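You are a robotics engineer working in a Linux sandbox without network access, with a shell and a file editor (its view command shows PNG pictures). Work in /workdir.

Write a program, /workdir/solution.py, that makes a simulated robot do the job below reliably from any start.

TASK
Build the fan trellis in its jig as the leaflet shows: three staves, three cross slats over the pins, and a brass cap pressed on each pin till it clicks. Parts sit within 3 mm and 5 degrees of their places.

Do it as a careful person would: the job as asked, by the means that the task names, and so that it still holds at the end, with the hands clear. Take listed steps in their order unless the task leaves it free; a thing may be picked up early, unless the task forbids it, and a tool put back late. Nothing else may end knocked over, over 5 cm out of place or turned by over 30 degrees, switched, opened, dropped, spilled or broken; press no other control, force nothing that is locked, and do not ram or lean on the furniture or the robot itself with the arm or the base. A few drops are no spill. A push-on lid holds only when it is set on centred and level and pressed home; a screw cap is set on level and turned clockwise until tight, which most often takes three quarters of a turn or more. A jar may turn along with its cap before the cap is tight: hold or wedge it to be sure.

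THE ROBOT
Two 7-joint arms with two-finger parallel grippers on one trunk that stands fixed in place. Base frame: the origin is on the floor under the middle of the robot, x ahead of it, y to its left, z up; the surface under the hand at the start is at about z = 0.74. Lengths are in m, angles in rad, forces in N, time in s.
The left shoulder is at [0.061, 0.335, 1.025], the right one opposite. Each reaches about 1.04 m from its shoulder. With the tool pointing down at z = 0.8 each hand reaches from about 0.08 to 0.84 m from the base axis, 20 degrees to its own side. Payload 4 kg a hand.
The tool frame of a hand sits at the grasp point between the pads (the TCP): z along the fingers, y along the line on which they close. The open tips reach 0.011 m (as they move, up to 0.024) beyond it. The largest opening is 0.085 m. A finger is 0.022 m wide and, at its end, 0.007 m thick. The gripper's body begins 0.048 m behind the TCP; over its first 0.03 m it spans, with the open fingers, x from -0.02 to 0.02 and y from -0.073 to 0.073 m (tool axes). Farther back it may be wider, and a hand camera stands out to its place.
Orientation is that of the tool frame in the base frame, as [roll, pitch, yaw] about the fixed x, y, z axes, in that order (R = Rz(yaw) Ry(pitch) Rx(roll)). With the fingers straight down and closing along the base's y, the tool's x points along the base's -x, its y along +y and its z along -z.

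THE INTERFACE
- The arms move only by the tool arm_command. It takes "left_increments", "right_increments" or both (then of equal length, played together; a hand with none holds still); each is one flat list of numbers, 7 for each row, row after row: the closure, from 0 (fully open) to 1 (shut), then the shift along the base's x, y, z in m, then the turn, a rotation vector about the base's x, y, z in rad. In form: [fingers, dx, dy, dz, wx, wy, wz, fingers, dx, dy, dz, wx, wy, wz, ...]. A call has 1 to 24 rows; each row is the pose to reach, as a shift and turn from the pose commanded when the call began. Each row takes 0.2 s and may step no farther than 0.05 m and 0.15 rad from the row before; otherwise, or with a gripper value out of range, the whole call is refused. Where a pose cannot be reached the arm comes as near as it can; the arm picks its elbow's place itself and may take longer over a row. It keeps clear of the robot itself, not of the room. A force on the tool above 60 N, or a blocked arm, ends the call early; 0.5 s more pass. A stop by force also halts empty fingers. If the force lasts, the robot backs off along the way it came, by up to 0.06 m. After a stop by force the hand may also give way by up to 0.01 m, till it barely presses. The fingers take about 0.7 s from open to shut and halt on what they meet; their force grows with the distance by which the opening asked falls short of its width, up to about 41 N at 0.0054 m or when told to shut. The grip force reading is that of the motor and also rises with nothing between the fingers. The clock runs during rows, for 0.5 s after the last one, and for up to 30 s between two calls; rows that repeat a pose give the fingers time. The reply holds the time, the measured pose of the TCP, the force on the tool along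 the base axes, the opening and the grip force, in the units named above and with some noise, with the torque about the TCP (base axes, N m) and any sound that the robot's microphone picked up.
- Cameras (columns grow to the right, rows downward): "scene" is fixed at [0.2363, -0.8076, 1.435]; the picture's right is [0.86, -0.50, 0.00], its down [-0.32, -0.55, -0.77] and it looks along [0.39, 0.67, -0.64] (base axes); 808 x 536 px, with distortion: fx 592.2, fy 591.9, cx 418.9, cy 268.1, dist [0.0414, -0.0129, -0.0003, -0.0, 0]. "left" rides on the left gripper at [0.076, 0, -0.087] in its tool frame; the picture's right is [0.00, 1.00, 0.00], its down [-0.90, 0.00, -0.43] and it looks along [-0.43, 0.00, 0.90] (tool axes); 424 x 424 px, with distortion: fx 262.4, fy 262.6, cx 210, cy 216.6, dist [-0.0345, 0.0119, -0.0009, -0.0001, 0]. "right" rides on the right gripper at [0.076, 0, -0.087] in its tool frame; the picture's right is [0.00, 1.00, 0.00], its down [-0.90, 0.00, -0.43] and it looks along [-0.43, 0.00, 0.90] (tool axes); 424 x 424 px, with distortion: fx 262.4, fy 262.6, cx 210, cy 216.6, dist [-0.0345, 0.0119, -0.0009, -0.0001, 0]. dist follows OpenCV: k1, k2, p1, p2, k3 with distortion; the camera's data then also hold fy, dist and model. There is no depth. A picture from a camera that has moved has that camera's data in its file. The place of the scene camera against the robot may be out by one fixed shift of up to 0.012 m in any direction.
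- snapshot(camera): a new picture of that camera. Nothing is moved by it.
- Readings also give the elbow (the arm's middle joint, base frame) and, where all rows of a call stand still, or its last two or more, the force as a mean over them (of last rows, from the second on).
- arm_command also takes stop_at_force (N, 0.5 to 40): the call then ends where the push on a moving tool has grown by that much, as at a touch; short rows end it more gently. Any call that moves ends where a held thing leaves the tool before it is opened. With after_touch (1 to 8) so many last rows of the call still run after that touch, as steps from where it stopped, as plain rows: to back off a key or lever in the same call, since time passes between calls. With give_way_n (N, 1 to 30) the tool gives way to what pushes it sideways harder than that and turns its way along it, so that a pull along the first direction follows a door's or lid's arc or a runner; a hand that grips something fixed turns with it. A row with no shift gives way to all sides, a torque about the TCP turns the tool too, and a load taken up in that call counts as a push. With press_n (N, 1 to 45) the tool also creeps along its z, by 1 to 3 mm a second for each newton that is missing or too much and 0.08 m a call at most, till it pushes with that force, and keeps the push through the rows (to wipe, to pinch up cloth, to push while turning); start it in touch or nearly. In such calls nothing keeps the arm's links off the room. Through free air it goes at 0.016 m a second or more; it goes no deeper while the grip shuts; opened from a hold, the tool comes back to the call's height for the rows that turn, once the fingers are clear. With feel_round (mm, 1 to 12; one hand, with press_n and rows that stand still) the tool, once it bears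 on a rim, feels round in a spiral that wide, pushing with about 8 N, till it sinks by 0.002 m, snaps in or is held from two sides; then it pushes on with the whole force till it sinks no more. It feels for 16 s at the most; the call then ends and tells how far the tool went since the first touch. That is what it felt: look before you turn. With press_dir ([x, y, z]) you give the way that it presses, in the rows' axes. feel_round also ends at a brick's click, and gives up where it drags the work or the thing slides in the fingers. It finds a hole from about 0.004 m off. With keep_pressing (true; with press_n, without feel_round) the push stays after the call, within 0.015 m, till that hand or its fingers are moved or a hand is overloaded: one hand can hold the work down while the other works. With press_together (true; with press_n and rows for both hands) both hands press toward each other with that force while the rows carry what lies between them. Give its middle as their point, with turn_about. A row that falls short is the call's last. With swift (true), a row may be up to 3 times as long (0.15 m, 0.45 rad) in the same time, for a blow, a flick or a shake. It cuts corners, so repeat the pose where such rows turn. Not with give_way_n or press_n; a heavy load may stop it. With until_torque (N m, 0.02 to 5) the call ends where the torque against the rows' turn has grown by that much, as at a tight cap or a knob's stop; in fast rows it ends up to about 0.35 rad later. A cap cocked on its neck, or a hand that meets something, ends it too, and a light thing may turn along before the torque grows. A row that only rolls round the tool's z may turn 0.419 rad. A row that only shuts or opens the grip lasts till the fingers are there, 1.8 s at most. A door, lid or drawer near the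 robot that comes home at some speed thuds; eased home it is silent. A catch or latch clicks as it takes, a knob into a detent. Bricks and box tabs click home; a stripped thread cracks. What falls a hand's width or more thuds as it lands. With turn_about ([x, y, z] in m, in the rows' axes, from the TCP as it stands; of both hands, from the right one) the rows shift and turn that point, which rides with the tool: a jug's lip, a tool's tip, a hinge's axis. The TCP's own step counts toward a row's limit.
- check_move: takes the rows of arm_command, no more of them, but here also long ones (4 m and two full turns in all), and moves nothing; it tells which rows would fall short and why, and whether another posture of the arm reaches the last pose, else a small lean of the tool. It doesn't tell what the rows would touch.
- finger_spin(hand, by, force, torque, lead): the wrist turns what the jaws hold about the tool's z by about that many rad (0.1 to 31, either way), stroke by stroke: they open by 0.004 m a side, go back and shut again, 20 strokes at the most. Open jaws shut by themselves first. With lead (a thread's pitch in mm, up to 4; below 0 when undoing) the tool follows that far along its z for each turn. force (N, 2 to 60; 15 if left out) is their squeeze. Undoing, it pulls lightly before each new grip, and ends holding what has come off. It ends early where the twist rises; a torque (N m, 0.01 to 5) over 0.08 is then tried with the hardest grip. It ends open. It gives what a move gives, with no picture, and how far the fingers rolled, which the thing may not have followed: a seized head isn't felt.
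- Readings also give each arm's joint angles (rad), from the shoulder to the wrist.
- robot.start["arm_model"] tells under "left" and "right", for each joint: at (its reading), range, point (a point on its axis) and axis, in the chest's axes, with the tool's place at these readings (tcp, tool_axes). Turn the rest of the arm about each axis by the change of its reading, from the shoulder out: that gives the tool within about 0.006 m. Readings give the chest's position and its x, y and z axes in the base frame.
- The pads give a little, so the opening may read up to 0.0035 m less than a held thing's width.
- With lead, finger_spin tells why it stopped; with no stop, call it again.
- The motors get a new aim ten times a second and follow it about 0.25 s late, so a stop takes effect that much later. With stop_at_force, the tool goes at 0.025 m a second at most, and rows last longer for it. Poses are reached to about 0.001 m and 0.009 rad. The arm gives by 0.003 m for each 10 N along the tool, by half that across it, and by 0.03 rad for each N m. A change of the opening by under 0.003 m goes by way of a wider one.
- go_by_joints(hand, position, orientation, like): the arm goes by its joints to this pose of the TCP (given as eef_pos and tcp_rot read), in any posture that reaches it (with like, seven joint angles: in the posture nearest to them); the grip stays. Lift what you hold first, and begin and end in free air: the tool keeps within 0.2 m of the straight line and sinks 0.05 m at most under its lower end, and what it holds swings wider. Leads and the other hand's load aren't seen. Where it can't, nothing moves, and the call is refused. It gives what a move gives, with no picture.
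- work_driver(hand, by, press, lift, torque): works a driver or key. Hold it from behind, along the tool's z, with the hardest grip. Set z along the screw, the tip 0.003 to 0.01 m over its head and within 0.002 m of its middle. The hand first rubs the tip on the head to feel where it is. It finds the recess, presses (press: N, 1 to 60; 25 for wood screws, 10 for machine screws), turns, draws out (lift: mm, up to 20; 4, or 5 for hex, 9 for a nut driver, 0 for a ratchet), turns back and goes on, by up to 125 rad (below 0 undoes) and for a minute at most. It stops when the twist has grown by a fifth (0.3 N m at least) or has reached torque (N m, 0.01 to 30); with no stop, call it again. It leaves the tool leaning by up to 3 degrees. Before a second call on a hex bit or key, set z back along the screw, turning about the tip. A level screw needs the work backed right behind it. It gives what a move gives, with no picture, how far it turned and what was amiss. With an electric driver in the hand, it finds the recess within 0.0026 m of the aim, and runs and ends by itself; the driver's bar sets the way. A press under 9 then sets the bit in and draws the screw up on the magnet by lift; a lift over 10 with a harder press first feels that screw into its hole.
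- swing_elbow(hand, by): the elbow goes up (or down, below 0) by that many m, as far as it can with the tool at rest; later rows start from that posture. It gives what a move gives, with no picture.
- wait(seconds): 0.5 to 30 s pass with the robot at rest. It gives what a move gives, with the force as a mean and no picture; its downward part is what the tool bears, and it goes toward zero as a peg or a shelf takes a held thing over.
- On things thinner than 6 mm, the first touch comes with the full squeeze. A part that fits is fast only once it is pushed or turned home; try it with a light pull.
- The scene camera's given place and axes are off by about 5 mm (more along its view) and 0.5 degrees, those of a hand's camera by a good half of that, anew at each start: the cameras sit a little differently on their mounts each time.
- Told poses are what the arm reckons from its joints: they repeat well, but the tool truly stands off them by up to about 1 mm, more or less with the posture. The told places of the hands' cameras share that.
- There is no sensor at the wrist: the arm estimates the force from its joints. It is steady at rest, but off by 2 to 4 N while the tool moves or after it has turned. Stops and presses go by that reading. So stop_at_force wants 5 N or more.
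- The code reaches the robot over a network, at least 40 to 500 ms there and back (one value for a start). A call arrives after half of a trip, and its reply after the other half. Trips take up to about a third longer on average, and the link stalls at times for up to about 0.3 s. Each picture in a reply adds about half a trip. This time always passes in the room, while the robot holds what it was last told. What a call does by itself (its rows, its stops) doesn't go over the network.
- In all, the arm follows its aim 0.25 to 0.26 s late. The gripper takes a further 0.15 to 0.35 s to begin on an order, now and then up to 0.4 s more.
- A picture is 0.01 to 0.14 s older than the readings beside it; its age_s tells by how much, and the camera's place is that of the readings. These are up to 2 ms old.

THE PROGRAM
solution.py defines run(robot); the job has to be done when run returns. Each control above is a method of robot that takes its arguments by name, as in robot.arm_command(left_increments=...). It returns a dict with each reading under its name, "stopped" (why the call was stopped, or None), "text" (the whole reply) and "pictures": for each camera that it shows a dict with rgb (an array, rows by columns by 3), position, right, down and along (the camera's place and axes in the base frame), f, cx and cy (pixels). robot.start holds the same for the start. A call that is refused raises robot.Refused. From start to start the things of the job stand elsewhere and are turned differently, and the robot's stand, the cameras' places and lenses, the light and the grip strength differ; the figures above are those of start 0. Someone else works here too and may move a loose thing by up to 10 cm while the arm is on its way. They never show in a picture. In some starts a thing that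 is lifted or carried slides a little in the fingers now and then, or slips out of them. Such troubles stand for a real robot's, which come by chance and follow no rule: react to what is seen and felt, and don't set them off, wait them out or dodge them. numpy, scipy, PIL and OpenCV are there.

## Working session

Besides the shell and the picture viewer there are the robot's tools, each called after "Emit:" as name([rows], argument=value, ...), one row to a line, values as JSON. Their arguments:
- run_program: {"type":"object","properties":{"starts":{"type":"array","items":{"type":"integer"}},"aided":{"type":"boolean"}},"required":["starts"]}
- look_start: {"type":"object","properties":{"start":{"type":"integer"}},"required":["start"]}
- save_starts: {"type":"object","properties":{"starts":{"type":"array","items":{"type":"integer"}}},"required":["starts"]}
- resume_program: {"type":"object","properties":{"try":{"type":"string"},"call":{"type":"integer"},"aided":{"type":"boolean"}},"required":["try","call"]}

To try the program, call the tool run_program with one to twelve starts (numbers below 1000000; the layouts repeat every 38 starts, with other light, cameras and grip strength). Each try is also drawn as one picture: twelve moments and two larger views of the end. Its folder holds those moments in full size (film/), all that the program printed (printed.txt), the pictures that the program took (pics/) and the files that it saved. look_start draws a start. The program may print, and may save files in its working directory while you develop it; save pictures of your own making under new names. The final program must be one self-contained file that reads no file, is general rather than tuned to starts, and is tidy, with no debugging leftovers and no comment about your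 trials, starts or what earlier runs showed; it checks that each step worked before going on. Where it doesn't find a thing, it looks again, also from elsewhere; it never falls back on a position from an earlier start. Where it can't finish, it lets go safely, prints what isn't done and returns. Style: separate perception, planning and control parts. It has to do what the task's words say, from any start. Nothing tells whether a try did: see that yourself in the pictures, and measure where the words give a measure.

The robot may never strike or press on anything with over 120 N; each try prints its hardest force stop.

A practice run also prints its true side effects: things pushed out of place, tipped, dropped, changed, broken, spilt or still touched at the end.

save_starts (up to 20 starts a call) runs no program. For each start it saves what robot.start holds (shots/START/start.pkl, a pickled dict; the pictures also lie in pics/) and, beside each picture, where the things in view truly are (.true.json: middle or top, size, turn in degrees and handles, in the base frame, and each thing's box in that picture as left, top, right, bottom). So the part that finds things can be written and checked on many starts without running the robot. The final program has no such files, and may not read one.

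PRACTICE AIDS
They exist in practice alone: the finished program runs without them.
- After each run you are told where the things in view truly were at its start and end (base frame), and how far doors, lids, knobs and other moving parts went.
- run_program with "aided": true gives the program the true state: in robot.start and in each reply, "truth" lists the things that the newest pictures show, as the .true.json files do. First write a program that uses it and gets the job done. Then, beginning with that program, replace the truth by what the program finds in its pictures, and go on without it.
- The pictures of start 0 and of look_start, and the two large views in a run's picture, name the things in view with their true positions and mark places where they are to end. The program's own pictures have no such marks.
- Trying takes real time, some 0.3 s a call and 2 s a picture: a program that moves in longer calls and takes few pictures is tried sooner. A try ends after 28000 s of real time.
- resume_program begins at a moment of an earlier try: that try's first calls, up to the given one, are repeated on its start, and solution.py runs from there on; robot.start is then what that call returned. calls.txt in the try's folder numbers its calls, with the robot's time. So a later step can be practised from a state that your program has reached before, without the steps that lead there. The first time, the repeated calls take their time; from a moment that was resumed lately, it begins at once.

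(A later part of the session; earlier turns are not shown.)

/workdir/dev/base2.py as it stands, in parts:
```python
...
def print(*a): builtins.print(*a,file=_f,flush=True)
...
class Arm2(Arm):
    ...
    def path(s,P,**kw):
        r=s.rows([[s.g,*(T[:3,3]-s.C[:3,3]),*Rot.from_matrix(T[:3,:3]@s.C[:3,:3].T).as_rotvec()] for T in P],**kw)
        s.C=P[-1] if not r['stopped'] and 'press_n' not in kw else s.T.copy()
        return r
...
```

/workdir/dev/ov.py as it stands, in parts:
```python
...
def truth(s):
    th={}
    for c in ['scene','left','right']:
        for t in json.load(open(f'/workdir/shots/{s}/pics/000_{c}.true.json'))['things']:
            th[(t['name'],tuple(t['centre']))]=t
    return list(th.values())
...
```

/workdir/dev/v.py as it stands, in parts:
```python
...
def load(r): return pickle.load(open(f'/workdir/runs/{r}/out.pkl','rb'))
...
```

```bash
cd /workdir; cat dev/base2.py; cat solution.py; cat dev/ov.py dev/mont.py
```

```text
from base import *
import builtins
_f=open('log.txt','w')
def print(*a): builtins.print(*a,file=_f,flush=True)
import base;base.print=print
class Arm2(Arm):
    def __init__(s,r,h): super().__init__(r,h);s.C=s.T.copy()
    def joints(s,p,R): super().joints(p,R);s.C=pose(R,p)
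    def path(s,P,**kw):
        r=s.rows([[s.g,*(T[:3,3]-s.C[:3,3]),*Rot.from_matrix(T[:3,:3]@s.C[:3,:3].T).as_rotvec()] for T in P],**kw)
        s.C=P[-1] if not r['stopped'] and 'press_n' not in kw else s.T.copy()
        return r
    def rep(s,tag):
        r=s.last;ex={k:v for k,v in r.items() if not k.startswith(('left_','right_','chest','truth','text','pictures','time','left joints','right joints')) and v}
        print(tag,s.h[0],'z',round(s.T[2,3],4),'err',((s.T[:3,3]-s.C[:3,3])*1e3).round(1),(Rot.from_matrix(s.T[:3,:3]@s.C[:3,:3].T).as_rotvec()*1e3).round(),'F',s.f,'tq',r[s.h+'_torque'],'gap',s.gap,r[s.h+'_finger_force'],ex)
    def go(s,p,R=None,step=0.045,tag='go',**kw):
        R=s.C[:3,:3] if R is None else R
        p=np.array(p,float);T0=s.C;q,e=s.canon(pose(R,p))
        if e>1e-3 or abs(q[6])>3.1 or abs(q[5])>2: print('unreach',p,q);return False
        z0,z1=T0[:3,2],R[:,2];c=np.cross(z0,z1);sw=c/max(np.linalg.norm(c),1e-9)*np.arctan2(np.linalg.norm(c),z0@z1)
        D=(rot(sw)@T0[:3,:3]).T@R;tw=np.arctan2(D[1,0],D[0,0])
        sg=np.sign(s.k.ax[6]@s.k.T[:3,2]);want=sg*(q[6]-s.q[6]);tw+=2*np.pi*round((want-tw)/2/np.pi)
        d=p-T0[:3,3];n=int(max(np.linalg.norm(d)/step,(np.linalg.norm(sw)+abs(tw))/0.135))+1
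        P=[pose(rot(sw*i/n)@T0[:3,:3]@rot([0,0,tw*i/n]),T0[:3,3]+d*i/n) for i in range(1,n+1)]
        for i in range(0,n,22):
            if s.path(P[i:i+22]+P[i:i+22][-1:],**kw)['stopped']:break
        s.rep(tag);return True
    def dz(s,d,**kw): return s.go(s.C[:3,3]+[0,0,d],**kw)
    def grip(s,g): s.g=g;s.path([s.C]);s.rep('grip')
    def snap(s,tag=''):
        p=super().snap(tag);p['C']=s.C.copy();return p
import sys;sys.path.insert(0,'/workdir/dev')
from base2 import *
def run(robot):
    tr=robot.start['truth'];get=lambda n:[t for t in tr if n in t['name']]
    L=Arm2(robot,'left');R=Arm2(robot,'right')
    L.joints([0.45,0.42,0.92],down(0));R.joints([0.45,-0.42,0.92],down(0))
    def show(A,n):
        for t in A.snap(n)['truth']:
            if n in t['name'] or 'jig' in t['name']:print('   ',t['name'],t['centre'],t['yaw'],t['tilt'],t['foot_top_z'])
    j=get('jig')[0];ja=np.radians(j['yaw']);J=pose(rot([0,0,ja]),[*j['centre'][:2],0.761])
    al=np.radians(14);slot=lambda k,s:(J@[-0.15+s*np.cos(al*k),0.02*k+s*np.sin(al*k),0,1])[:3]
    for t,k in zip(get('notched')+get('pinned'),(0,1,-1)):
        a=np.radians(t['yaw']);c=np.array([*t['centre'][:2],0.749+0.026]);L.g=0.62
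        L.go(c+[0,0,0.04],down(a));L.snap('prepick');L.go(c,step=0.015);L.grip(1);L.dz(0.05);L.snap('held')
        c=slot(k,0.15)+[0,0,0.026]
        L.go(c+[0,0,0.04],down(ja+al*k));L.snap('hover');L.go(c+[0,0,0.011]);L.snap('hover')
        for i in range(5):L.dz(-0.003,step=0.0015,tag='down')
        L.dz(0.003);L.grip(0.65);L.dz(0.05);show(L,'stave')
    L.go([0.45,0.42,0.92],down(0))
    for n,s in (('short',0.11),('medium',0.19),('long',0.27)):
        t=get(n)[0];c=np.array([t['centre'][0]-0.021,t['centre'][1],0.757+0.024]);R.g=0.55
        R.go(c+[0,0,0.04],down(0));R.snap('prepick');R.go(c,step=0.015);R.grip(1);R.dz(0.06);R.snap('held')
        c=(slot(1,s)+slot(-1,s))/2+[-0.021,0,0.012+0.024]
        R.go(c+[0,0.03,0.04]);R.snap('hover');R.go(c+[0,0,0.022]);R.snap('hover')
        for i in range(8):R.dz(-0.003,step=0.0015,tag='down')
        R.dz(0.002);R.grip(0.62);R.dz(0.05);show(R,n)
    caps=[t for t in get('cap') if t['tilt']<10]
    for i,(t,(k,s)) in enumerate(zip(caps,[(-1,0.27),(-1,0.19),(-1,0.11),(1,0.27),(1,0.19)])):
        c=np.array([*t['centre'][:2],t['foot_top_z'][0]+0.026]);R.g=0.55
        R.go(c+[0,0,0.07],down(0));R.go(c+[0,0,0.025]);R.snap('prepick');R.go(c,step=0.015);R.grip(1);R.dz(0.08);R.snap('held')
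        c=slot(k,s)+[[0,0.001,0.002,0,0.003][i],[0,0,0,0.002,0][i],0.020+0.026]
        R.go(c+[0,0,0.03]);R.snap('hover');R.go(c+[0,0,0.012]);R.snap('hover')
        for _ in range(14):
            R.dz(-0.002,step=0.0015,tag='down')
            if R.f[2]>42 or 'click' in R.last['text']:break
        print(R.last['text'][-300:])
        R.snap('pressed');R.go([*c[:2],R.T[2,3]]);R.grip(0.65);R.dz(0.04);show(R,'cap')
    R.look(J[:3,3],0.3,0,0.4,'done');R.look(J[:3,3]+[0,-0.05,0],0.2,-1,0.1,'done');R.look(J[:3,3]+[0,-0.05,0],0.2,1.2,0.1,'done')
    pickle.dump(L.out+R.out,open('out.pkl','wb'))
import json,cv2,numpy as np
def truth(s):
    th={}
    for c in ['scene','left','right']:
        for t in json.load(open(f'/workdir/shots/{s}/pics/000_{c}.true.json'))['things']:
            th[(t['name'],tuple(t['centre']))]=t
    return list(th.values())
if __name__=='__main__':
  tiles=[]
  for s in range(38):
    T=truth(s)
    im=np.full((260,400,3),255,np.uint8)
    def P(x,y): return (int(200-y*330),int(260-(x-0.22)*330))
    o=f'{s}: '
    for t in sorted(T,key=lambda t:-t['size'][0]*t['size'][1]):
        a=np.radians(t['yaw']);c=np.array(t['centre'][:2]);sx,sy=t['size'][:2]
        u=np.array([np.cos(a),np.sin(a)]);v=np.array([-u[1],u[0]])
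        pts=np.array([P(*(c+i*sx/2*u+j*sy/2*v)) for i,j in[(1,1),(1,-1),(-1,-1),(-1,1)]])
        n=t['name']
        col=(170,220,170) if 'board' in n else (200,200,200) if 'jig' in n else (0,0,160) if 'pinned' in n else (160,0,0) if 'notch' in n else (0,200,250) if 'slat' in n else ((0,120,0) if t['tilt']<20 else (0,0,255) if t['tilt']<130 else (255,0,255)) if 'cap' in n else (0,0,0)
        cv2.fillPoly(im,[pts],col)
        if 'jig' in n or 'stave' in n: cv2.circle(im,P(*(c+sx/2*u)),3,(0,0,0),-1)
        if 'jig' in n or 'board' in n: o+=f"{n.split()[-1]} {t['centre'][:2]} {t['yaw']} t{t['tilt']} {t['foot_top_z']}; "
        elif 'cap' not in n and (t['tilt'] or 'stave' not in n and t['yaw']!=-90): o+=f"{n} tilt {t['tilt']} {t['yaw']}; "
    o+=' caps '+str([t['tilt'] for t in T if 'cap' in t['name']])+f' n={len(T)}'
    print(o)
    cv2.putText(im,str(s),(5,20),0,0.7,(0,0,0),2);cv2.rectangle(im,(0,0),(399,259),(0,0,0))
    tiles.append(im)
  tiles+=[tiles[0]*0]*2
  cv2.imwrite('dev/a.png',np.vstack([np.hstack(tiles[i:i+5]) for i in range(0,40,5)]))
import sys,cv2,numpy as np
def mont(ims,cols=3,size=636,out='/workdir/dev/a.png'):
    ims=[cv2.resize(i,(size,int(size*i.shape[0]/i.shape[1])),interpolation=cv2.INTER_CUBIC) for i in ims]
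    H=max(i.shape[0] for i in ims)
    ims=[np.pad(i,((0,H-i.shape[0]),(0,0),(0,0))) for i in ims]
    while len(ims)%cols: ims.append(ims[0]*0)
    cv2.imwrite(out,np.vstack([np.hstack(ims[i:i+cols]) for i in range(0,len(ims),cols)]))
if __name__=='__main__':
    ims=[]
    for f in sys.argv[4:]:
        i=cv2.imread(f);cv2.putText(i,f.split('/')[-1][:-4],(2,12),0,0.4,(255,0,255));ims.append(i)
    mont(ims,int(sys.argv[2]),int(sys.argv[3]),'/workdir/dev/'+sys.argv[1]+'.png')
```

```bash
cd /workdir; cat dev/base.py; python3 - <<'E'
import pickle
d=pickle.load(open('shots/0/start.pkl','rb'))
print([k for k in d]); print(d['arm_model']); print({k:v for k,v in d['pictures']['scene'].items() if k!='rgb'})
import sys;sys.path.insert(0,'dev')
from ov import truth
for t in truth(4):print(t)
E
```

```text
import numpy as np, pickle, time
from scipy.spatial.transform import Rotation as Rot
np.set_printoptions(precision=4,suppress=True,linewidth=200)
def rot(v): return Rot.from_rotvec(v).as_matrix()
def pose(R=np.eye(3),p=(0,0,0)):
    T=np.eye(4);T[:3,:3]=R;T[:3,3]=p;return T
def down(heading,lean=0): return rot([0,0,heading])@np.diag([1.,-1,-1])@rot([0,lean,0])
class Kin:
    def __init__(s,m,chest):
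        s.at=np.array(m['at']);s.ax=np.array(m['axis']);s.ax/=np.linalg.norm(s.ax,axis=1)[:,None];s.pt=np.array(m['point'])+chest;s.rng=np.array(m['range'])
        s.T=pose(np.array(m['tool_axes']).T,np.array(m['tcp'])+chest)
    def fk(s,q):
        R=np.eye(3);t=np.zeros(3);A=[];P=[]
        rs=Rot.from_rotvec(s.ax*(q-s.at)[:,None]).as_matrix()
        for r,a,p in zip(rs,s.ax,s.pt):
            A.append(R@a);P.append(R@p+t);t=R@(p-r@p)+t;R=R@r
        T=pose(R,t)@s.T;A=np.array(A)
        return T,np.vstack([np.cross(A,T[:3,3]-np.array(P)).T,A.T])
    def ik(s,T,q,fix=False,n=40):
        q=np.array(q,float)
        for i in range(n):
            C,J=s.fk(q);e=np.r_[T[:3,3]-C[:3,3],Rot.from_matrix(T[:3,:3]@C[:3,:3].T).as_rotvec()]
            if np.abs(e).max()<1e-4:break
            if fix:J[:,2]=0
            d=J.T@np.linalg.solve(J@J.T+1e-4*np.eye(6),e);q+=d*min(1,0.5/np.abs(d).max())
        return q,np.abs(e).max()
class Arm:
    def __init__(s,robot,h):
        s.r=robot;s.h=h;s.g=0;s.read(robot.start);s.out=[]
        if 'arm_model' in robot.start:s.k=Kin(robot.start['arm_model'][h],np.array(robot.start['chest position']))
    def read(s,r):
        h=s.h;s.T=pose(Rot.from_euler('xyz',r[h+'_tcp_rot']).as_matrix(),r[h+'_eef_pos']);s.q=np.array(r[h+'_joint angles']);s.gap=r[h+'_finger_gap'];s.f=np.array(r[h+'_force']);s.last=r
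        return r
    def rows(s,rows,**kw): return s.read(s.r.arm_command(**{s.h+'_increments':[float(x) for x in np.ravel(rows)]},**kw))
    def canon(s,T):
        q,e=s.k.ik(T,[0,0.7,0,1.3,0,1.1,0],True);q[6]=(q[6]+np.pi)%(2*np.pi)-np.pi;return q,e
    def joints(s,p,R):
        q,e=s.canon(pose(R,p));t=time.time();t0=s.last['time']
        r=s.read(s.r.go_by_joints(hand=s.h,position=list(map(float,p)),orientation=Rot.from_matrix(R).as_euler('xyz').tolist(),like=q.tolist()))
        print('J',q,s.q,(s.T[:3,3]-p)*1e3,r['time']-t0,time.time()-t)
    def go(s,p,R):
        p=np.array(p,float);T0=s.T;q,e=s.canon(pose(R,p))
        if e>1e-3 or abs(q[6])>2.95 or abs(q[5])>2: print('unreach',p,q);return False
        z0,z1=T0[:3,2],R[:,2];c=np.cross(z0,z1);sw=c/max(np.linalg.norm(c),1e-9)*np.arctan2(np.linalg.norm(c),z0@z1)
        D=(rot(sw)@T0[:3,:3]).T@R;tw=np.arctan2(D[1,0],D[0,0])
        sg=np.sign(s.k.ax[6]@s.k.T[:3,2]);want=sg*(q[6]-s.q[6]);tw+=2*np.pi*round((want-tw)/2/np.pi)
        d=p-T0[:3,3];n=int(max(np.linalg.norm(d)/0.045,(np.linalg.norm(sw)+abs(tw))/0.135))+1
        P=[pose(rot(sw*i/n)@T0[:3,:3]@rot([0,0,tw*i/n]),T0[:3,3]+d*i/n) for i in range(1,n+1)]
        qq=s.q
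        for T in P:qq,_=s.k.ik(T,qq)
        t=time.time();t0=s.last['time']
        for i in range(0,n,22):
            r=s.rows([[s.g,*(T[:3,3]-s.T[:3,3]),*Rot.from_matrix(T[:3,:3]@s.T[:3,:3].T).as_rotvec()] for T in P[i:i+22]+P[i:i+22][-1:]])
        print(s.h,'err',(s.T[:3,3]-p)*1e3,Rot.from_matrix(R@s.T[:3,:3].T).as_rotvec().round(3),r['stopped'],'q',s.q.round(2),'pred',qq[[2,6]].round(2),'can',q[6].round(2),n,round(r['time']-t0,1),round(time.time()-t,1))
        return True
    def grip(s,g):
        s.g=g;r=s.rows([[g,0,0,0,0,0,0]]*2);print('grip',g,s.gap,r[s.h+'_finger_force'])
    def snap(s,tag=''):
        r=s.r.snapshot(camera=s.h);p=r['pictures'][s.h];p.update(tag=tag,T=s.T,gap=s.gap,g=s.g,hand=s.h,truth=r.get('truth'),q=s.q);s.out.append(p);return p
    def look(s,target,dist,heading,lean,tag):
        R=down(heading,lean);c=np.array([0.0763,0,-0.0872])+dist*np.array([-0.33,0,0.944])
        if s.go(np.array(target)-R@c,R): return s.snap(tag)
['stopped', 'text', 'time', 'left_eef_pos', 'left_tcp_rot', 'left_force', 'left_torque', 'left_finger_gap', 'left_finger_force', 'left_joint angles', 'left_elbow', 'right_eef_pos', 'right_tcp_rot', 'right_force', 'right_torque', 'right_finger_gap', 'right_finger_force', 'right_joint angles', 'right_elbow', 'chest position', 'chest axes', 'pictures', 'arm_model']
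{'left': {'at': [0.20769, 0.59586, -0.43022, 1.26519, 0.24312, 1.33064, 2.51223], 'range': [[-3.05433, 3.05433], [-2.19911, 2.19911], [-3.05433, 3.05433], [0.03491, 2.53073], [-3.05433, 3.05433], [-2.04204, 2.04204], [-3.05433, 3.05433]], 'point': [[0.06, 0.33, -0.1284], [0.0611, 0.3353, 0.0], [0.178, 0.3172, 0.1741], [0.2901, 0.2876, 0.3497], [0.4505, 0.1632, 0.3017], [0.5335, 0.1025, 0.2766], [0.5335, 0.1023, 0.1091]], 'axis': [[0.0, 0.0, -1.0], [0.2061, 0.9785, 0.0], [0.5492, -0.1157, 0.8277], [0.5251, 0.8182, -0.234], [0.7852, -0.5718, -0.2375], [0.5886, 0.8084, -0.0002], [0.0002, -0.0003, -1.0]], 'slides': [False, False, False, False, False, False, False], 'tcp': [0.5335, 0.1022, -0.0329], 'tool_axes': [[-1.0, 0.0, -0.0002], [0.0, 1.0, -0.0003], [0.0002, -0.0003, -1.0]]}, 'right': {'at': [0.62273, 0.46845, 1.26222, 1.56294, -0.45012, 1.43763, -2.4768], 'range': [[-3.05433, 3.05433], [-2.19911, 2.19911], [-3.05433, 3.05433], [0.03491, 2.53073], [-3.05433, 3.05433], [-2.04204, 2.04204], [-3.05433, 3.05433]], 'point': [[0.06, -0.33, -0.1284], [0.0631, -0.3344, 0.0], [0.144, -0.2841, 0.1877], [0.2245, -0.224, 0.3727], [0.39, -0.3472, 0.3428], [0.4726, -0.4121, 0.329], [0.4732, -0.412, 0.1616]], 'axis': [[0.0, 0.0, 1.0], [-0.5833, 0.8123, 0.0], [-0.3668, -0.2634, -0.8922], [0.5134, 0.7425, -0.4303], [-0.7787, 0.6138, 0.13], [0.6192, 0.7852, 0.0013], [-0.003, 0.0007, 1.0]], 'slides': [False, False, False, False, False, False, False], 'tcp': [0.4737, -0.4122, 0.0196], 'tool_axes': [[-1.0, 0.0028, -0.003], [0.0028, 1.0, -0.0007], [0.003, -0.0007, -1.0]]}}
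{'position': array([ 0.2363, -0.8076,  1.435 ]), 'right': array([ 0.8638, -0.5038,  0.    ]), 'down': array([-0.3209, -0.5502, -0.7709]), 'along': array([ 0.3883,  0.6659, -0.637 ]), 'f': 592.2, 'cx': 418.9, 'cy': 268.1, 'fy': 591.9, 'dist': array([ 0.0414, -0.0129, -0.0003, -0.    ,  0.    ]), 'model': 'radial', 'age_s': 0.06}
{'name': 'white trellis jig', 'centre': [0.59, 0.03, 0.759], 'size': [0.34, 0.23, 0.019], 'yaw': -34.0, 'tilt': 0, 'foot_top_z': [0.749, 0.768], 'box': [255, 72, 426, 302]}
{'name': 'pinned stave', 'centre': [0.616, 0.424, 0.764], 'size': [0.3, 0.014, 0.03], 'yaw': 4.0, 'tilt': 0, 'foot_top_z': [0.749, 0.779]}
{'name': 'pinned stave', 'centre': [0.66, 0.385, 0.764], 'size': [0.3, 0.014, 0.03], 'yaw': 0.0, 'tilt': 0, 'foot_top_z': [0.749, 0.779]}
{'name': 'notched stave', 'centre': [0.66, 0.325, 0.757], 'size': [0.3, 0.014, 0.017], 'yaw': 0.0, 'tilt': 0, 'foot_top_z': [0.749, 0.766]}
{'name': 'short cross slat', 'centre': [0.703, -0.19, 0.761], 'size': [0.018, 0.129, 0.008], 'yaw': -90.0, 'tilt': 0, 'foot_top_z': [0.757, 0.765], 'box': [231, 240, 245, 302]}
{'name': 'medium cross slat', 'centre': [0.703, -0.245, 0.761], 'size': [0.018, 0.168, 0.008], 'yaw': -90.0, 'tilt': 0, 'foot_top_z': [0.757, 0.765], 'box': [202, 230, 213, 309]}
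{'name': 'long cross slat', 'centre': [0.703, -0.3, 0.761], 'size': [0.018, 0.207, 0.008], 'yaw': -90.0, 'tilt': 0, 'foot_top_z': [0.757, 0.765], 'box': [167, 220, 183, 316]}
{'name': 'brass dome cap', 'centre': [0.46, -0.324, 0.747], 'size': [0.015, 0.015, 0.015], 'yaw': 97.0, 'tilt': 88, 'foot_top_z': [0.737, 0.757], 'box': [146, 124, 158, 136]}
{'name': 'brass dome cap', 'centre': [0.543, -0.342, 0.756], 'size': [0.015, 0.015, 0.015], 'yaw': 173.0, 'tilt': 0, 'foot_top_z': [0.749, 0.764], 'box': [138, 181, 150, 192]}
{'name': 'brass dome cap', 'centre': [0.532, -0.194, 0.756], 'size': [0.015, 0.015, 0.015], 'yaw': 144.0, 'tilt': 0, 'foot_top_z': [0.749, 0.764], 'box': [235, 174, 245, 186]}
{'name': 'brass dome cap', 'centre': [0.522, -0.408, 0.747], 'size': [0.015, 0.015, 0.015], 'yaw': 134.0, 'tilt': 180, 'foot_top_z': [0.74, 0.755], 'box': [94, 167, 107, 177]}
{'name': 'brass dome cap', 'centre': [0.737, -0.369, 0.756], 'size': [0.015, 0.015, 0.015], 'yaw': -99.0, 'tilt': 0, 'foot_top_z': [0.749, 0.764], 'box': [136, 280, 145, 291]}
{'name': 'brass dome cap', 'centre': [0.33, -0.113, 0.747], 'size': [0.015, 0.015, 0.015], 'yaw': -13.0, 'tilt': 0, 'foot_top_z': [0.74, 0.755], 'box': [305, 13, 320, 30]}
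{'name': 'trellis kit board', 'centre': [0.66, 0.04, 0.748], 'size': [0.84, 0.32, 0.017], 'yaw': -90.0, 'tilt': 0, 'foot_top_z': [0.74, 0.757], 'box': [117, 157, 427, 315]}
```

View /workdir/start0/pics/000_scene.png

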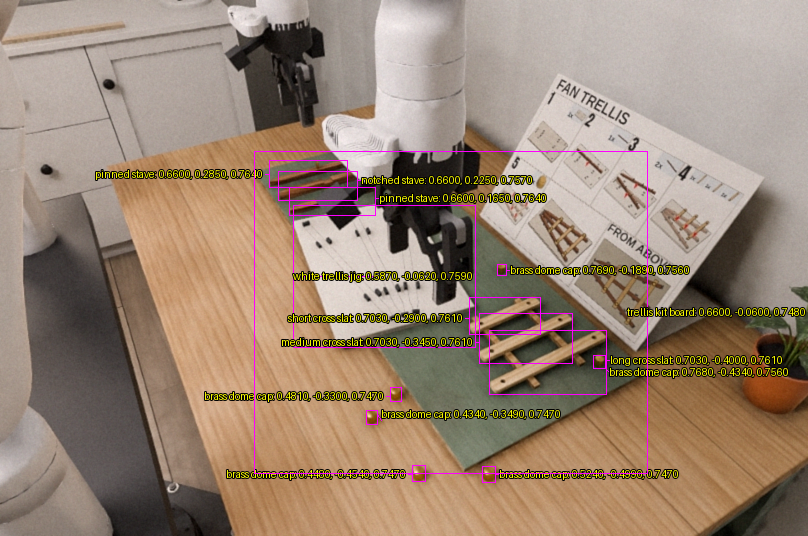

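```bash
cd /workdir; grep -h '^J' runs/00*/log.txt runs/00*/printed.txt | cut -c1-200 | head -5; grep -n -B12 -A8 "snap" runs/005_start33/log.txt | sed -n 1,32p | cut -c1-220
python3 - <<'E'
import pickle,numpy as np
for s in range(0,38,4):
    d=pickle.load(open(f'shots/{s}/start.pkl','rb'))
    print(s,d['left_eef_pos'],d['right_eef_pos'],d['chest position'])
E
```

```text
J [-0.2303  0.361   0.      1.8538  0.      0.9267  0.2304] [-0.229  0.363  0.002  1.852  0.     0.929  0.229] [0.2 0.3 0. ] 7.2 5.080939054489136
J [-0.2304  0.3612  0.      1.854  -0.      0.9265  0.2304] [-0.213  0.361  0.023  1.854 -0.007  0.929  0.234] [ 0.1 -0.1  0.3] 16.5 6.893599271774292
J [-0.2303  0.2844  0.      1.7445  0.      1.1127  0.2304] [-0.211  0.286  0.028  1.744 -0.009  1.114  0.243] [-0.2  0.6 -0.4] 7.1 3.8959031105041504
J [-0.2304  0.2845  0.      1.7446 -0.      1.1126  0.2304] [-0.204  0.284  0.035  1.745 -0.014  1.114  0.246] [-0.4  0.1 -0.2] 16.4 6.42047381401062
J [-0.2299  0.2844  0.      1.7443 -0.0001  1.1129  0.23  ] [-0.202  0.284  0.033  1.745 -0.01   1.114  0.237] [-0.1 -0.6 -0.1] 7.6 4.095679044723511
118-grip r z 0.7662 err [ 0.  -0.1  0.2] [-1. -2. -0.] F [8.3 1.4 4.1] tq [-0.11, 1.27, 0.04] gap 0.0147 25.6 {}
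119-go r z 0.8462 err [0.  0.5 0.2] [-1. -2. -0.] F [7.4 0.  3.2] tq [0.04, 1.04, -0.02] gap 0.0147 25.8 {}
120-go r z 0.837 err [-0.4 -0.5 -0. ] [-2. -2. -0.] F [7.8 0.3 3.1] tq [-0.08, 1.21, 0.06] gap 0.0147 25.5 {}
121-go r z 0.8192 err [0.2 0.3 0.2] [-1. -2. -0.] F [6.7 0.7 2.8] tq [-0.05, 1.05, -0.02] gap 0.0147 25.9 {}
122-down r z 0.8169 err [ 0.1 -0.6 -0.1] [-1. -2. -0.] F [7.5 1.5 3.1] tq [-0.22, 1.17, 0.0] gap 0.0147 26.2 {}
123-down r z 0.8151 err [-0.4 -0.4  0.1] [-2. -2. -0.] F [7.7 0.9 3.7] tq [-0.19, 1.16, 0.06] gap 0.0147 26.0 {}
124-down r z 0.8126 err [-0.3 -0.5 -0.4] [-2. -2. -0.] F [8.1 0.8 3.6] tq [-0.14, 1.16, 0.04] gap 0.0147 26.0 {}
125-down r z 0.8106 err [ 0.1 -0.2 -0.4] [-1. -2. -0.] F [8.5 0.3 4.1] tq [-0.07, 1.15, -0.05] gap 0.0147 26.1 {}
126-down r z 0.8087 err [ 0.2 -0.3 -0.3] [-1. -2. -0.] F [8.5 0.3 3.9] tq [-0.01, 1.14, 0.02] gap 0.0147 26.0 {}
127-down r z 0.8082 err [ 0.2 -0.2  1.2] [-2. -4. -0.] F [ 9.2 -0.9  6.2] tq [0.03, 1.11, 0.06] gap 0.0147 25.9 {}
128-down r z 0.808 err [ 0.6 -0.   3. ] [-1. -2. -0.] F [ 7.1 -1.4  8.9] tq [0.03, 1.06, 0.06] gap 0.0147 26.0 {}
129-down r z 0.8078 err [ 0.7 -0.   4.8] [-0. -5. -0.] F [ 7.3 -2.4 11.8] tq [0.02, 1.1, 0.07] gap 0.0147 25.7 {}
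130:down r z 0.8067 err [ 0.9 -0.6  5.7] [-1. -4. -0.] F [ 7.3 -3.1 13.5] tq [-0.05, 1.26, 0.11] gap 0.0147 25.7 {'heard': 'snap'}
131-down r z 0.806 err [ 1.3 -0.7  7. ] [-1. -5. -0.] F [ 6.8 -2.5 15.5] tq [-0.09, 1.15, 0.12] gap 0.0147 25.5 {}
132-down r z 0.8052 err [ 1.1 -0.8  8.2] [-0. -7. -0.] F [ 7.5 -3.1 17.4] tq [-0.08, 1.15, 0.14] gap 0.0147 25.8 {}
133-down r z 0.805 err [ 1.3 -0.8 10. ] [ 2. -7.  0.] F [ 6.4 -3.3 20.6] tq [-0.13, 1.13, 0.14] gap 0.0147 26.1 {}
134-down r z 0.805 err [ 1.5 -0.8 12. ] [ 2. -7.  0.] F [ 4.9 -4.2 24.4] tq [-0.16, 1.15, 0.12] gap 0.0147 25.9 {}
135-down r z 0.8049 err [ 1.6 -0.7 13.9] [ 2. -8.  0.] F [ 3.9 -4.8 27.5] tq [-0.17, 1.19, 0.14] gap 0.0145 25.5 {}
136-5.5
137-right_joint angles: [0.501, 0.805, 0.021, 1.464, -0.017, 0.866, -0.476]
138-right_elbow: [0.3288, -0.1891, 1.3159]
--
156-go r z 0.8554 err [-0.4 -0.3  0.4] [-2. -2. -0.] F [7.  2.3 3.6] tq [-0.36, 1.15, 0.12] gap 0.0145 25.9 {}
157-go r z 0.8368 err [-0.6 -0.  -0.2] [1. 0. 0.] F [7.2 0.  3.5] tq [-0.22, 0.87, 0.05] gap 0.0145 25.6 {}
158-go r z 0.8187 err [-0.3 -0.2 -0.3] [-2. -2. -0.] F [6.  1.1 3.5] tq [-0.15, 0.69, -0.03] gap 0.0145 26.0 {}
159-down r z 0.8175 err [-0.2 -0.2  0.5] [-2. -2. -2.] F [6.1 0.4 3.4] tq [0.0, 0.72, -0.03] gap 0.0145 26.0 {}
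160-down r z 0.8152 err [-0.1  0.3  0.2] [-2.  0.  0.] F [5.1 1.2 3.8] tq [-0.16, 0.66, -0.01] gap 0.0145 25.8 {}
161-down r z 0.8138 err [-0.1  0.1  0.8] [-2.  0. -2.] F [5.1 0.9 6.2] tq [-0.18, 0.87, -0.01] gap 0.0145 26.3 {}
162-down r z 0.811 err [-0.1 -0.   0. ] [-2. -2. -0.] F [6.5 1.  3.4] tq [-0.18, 0.9, 0.02] gap 0.0145 26.0 {}
163-down r z 0.8087 err [-0.1 -0.2 -0.3] [-2.  0.  0.] F [6.7 1.  2.8] tq [-0.23, 0.92, 0.03] gap 0.0145 25.8 {}
164-down r z 0.8079 err [ 0.1 -0.   0.9] [ 1. -2. -2.] F [6.7 1.2 5.4] tq [-0.3, 0.92, 0.06] gap 0.0145 25.4 {}
165-down r z 0.8077 err [ 0.2 -0.   2.7] [ 1. -2. -2.] F [5.9 0.7 8.7] tq [-0.34, 0.9, 0.04] gap 0.0145 25.9 {}
0 [0.5335, 0.1024, 0.9918] [0.4738, -0.412, 1.0444] [-0.0001, 0.0, 1.0246]
4 [0.4348, 0.1499, 1.0741] [0.4866, -0.243, 1.0556] [0.0001, 0.0001, 1.0246]
8 [0.451, 0.0895, 1.0894] [0.5358, -0.3447, 0.9989] [-0.0002, 0.0001, 1.0247]
12 [0.5025, 0.2069, 1.0042] [0.4897, -0.2365, 1.0607] [-0.0, 0.0, 1.0248]
16 [0.495, 0.2245, 1.0446] [0.5122, -0.1822, 1.0314] [0.0001, 0.0, 1.0248]
20 [0.4372, 0.1411, 1.0921] [0.461, -0.2876, 1.0342] [-0.0001, -0.0002, 1.0248]
24 [0.527, 0.1331, 1.031] [0.4985, -0.2177, 1.028] [-0.0001, 0.0, 1.0249]
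28 [0.4298, 0.162, 1.0547] [0.4951, -0.2229, 0.9995] [0.0001, 0.0, 1.0248]
32 [0.533, 0.1058, 1.0065] [0.5544, -0.4771, 0.9955] [-0.0001, -0.0, 1.0247]
36 [0.3737, 0.0421, 1.0306] [0.46, -0.2891, 1.0837] [-0.0, -0.0, 1.0247]
```

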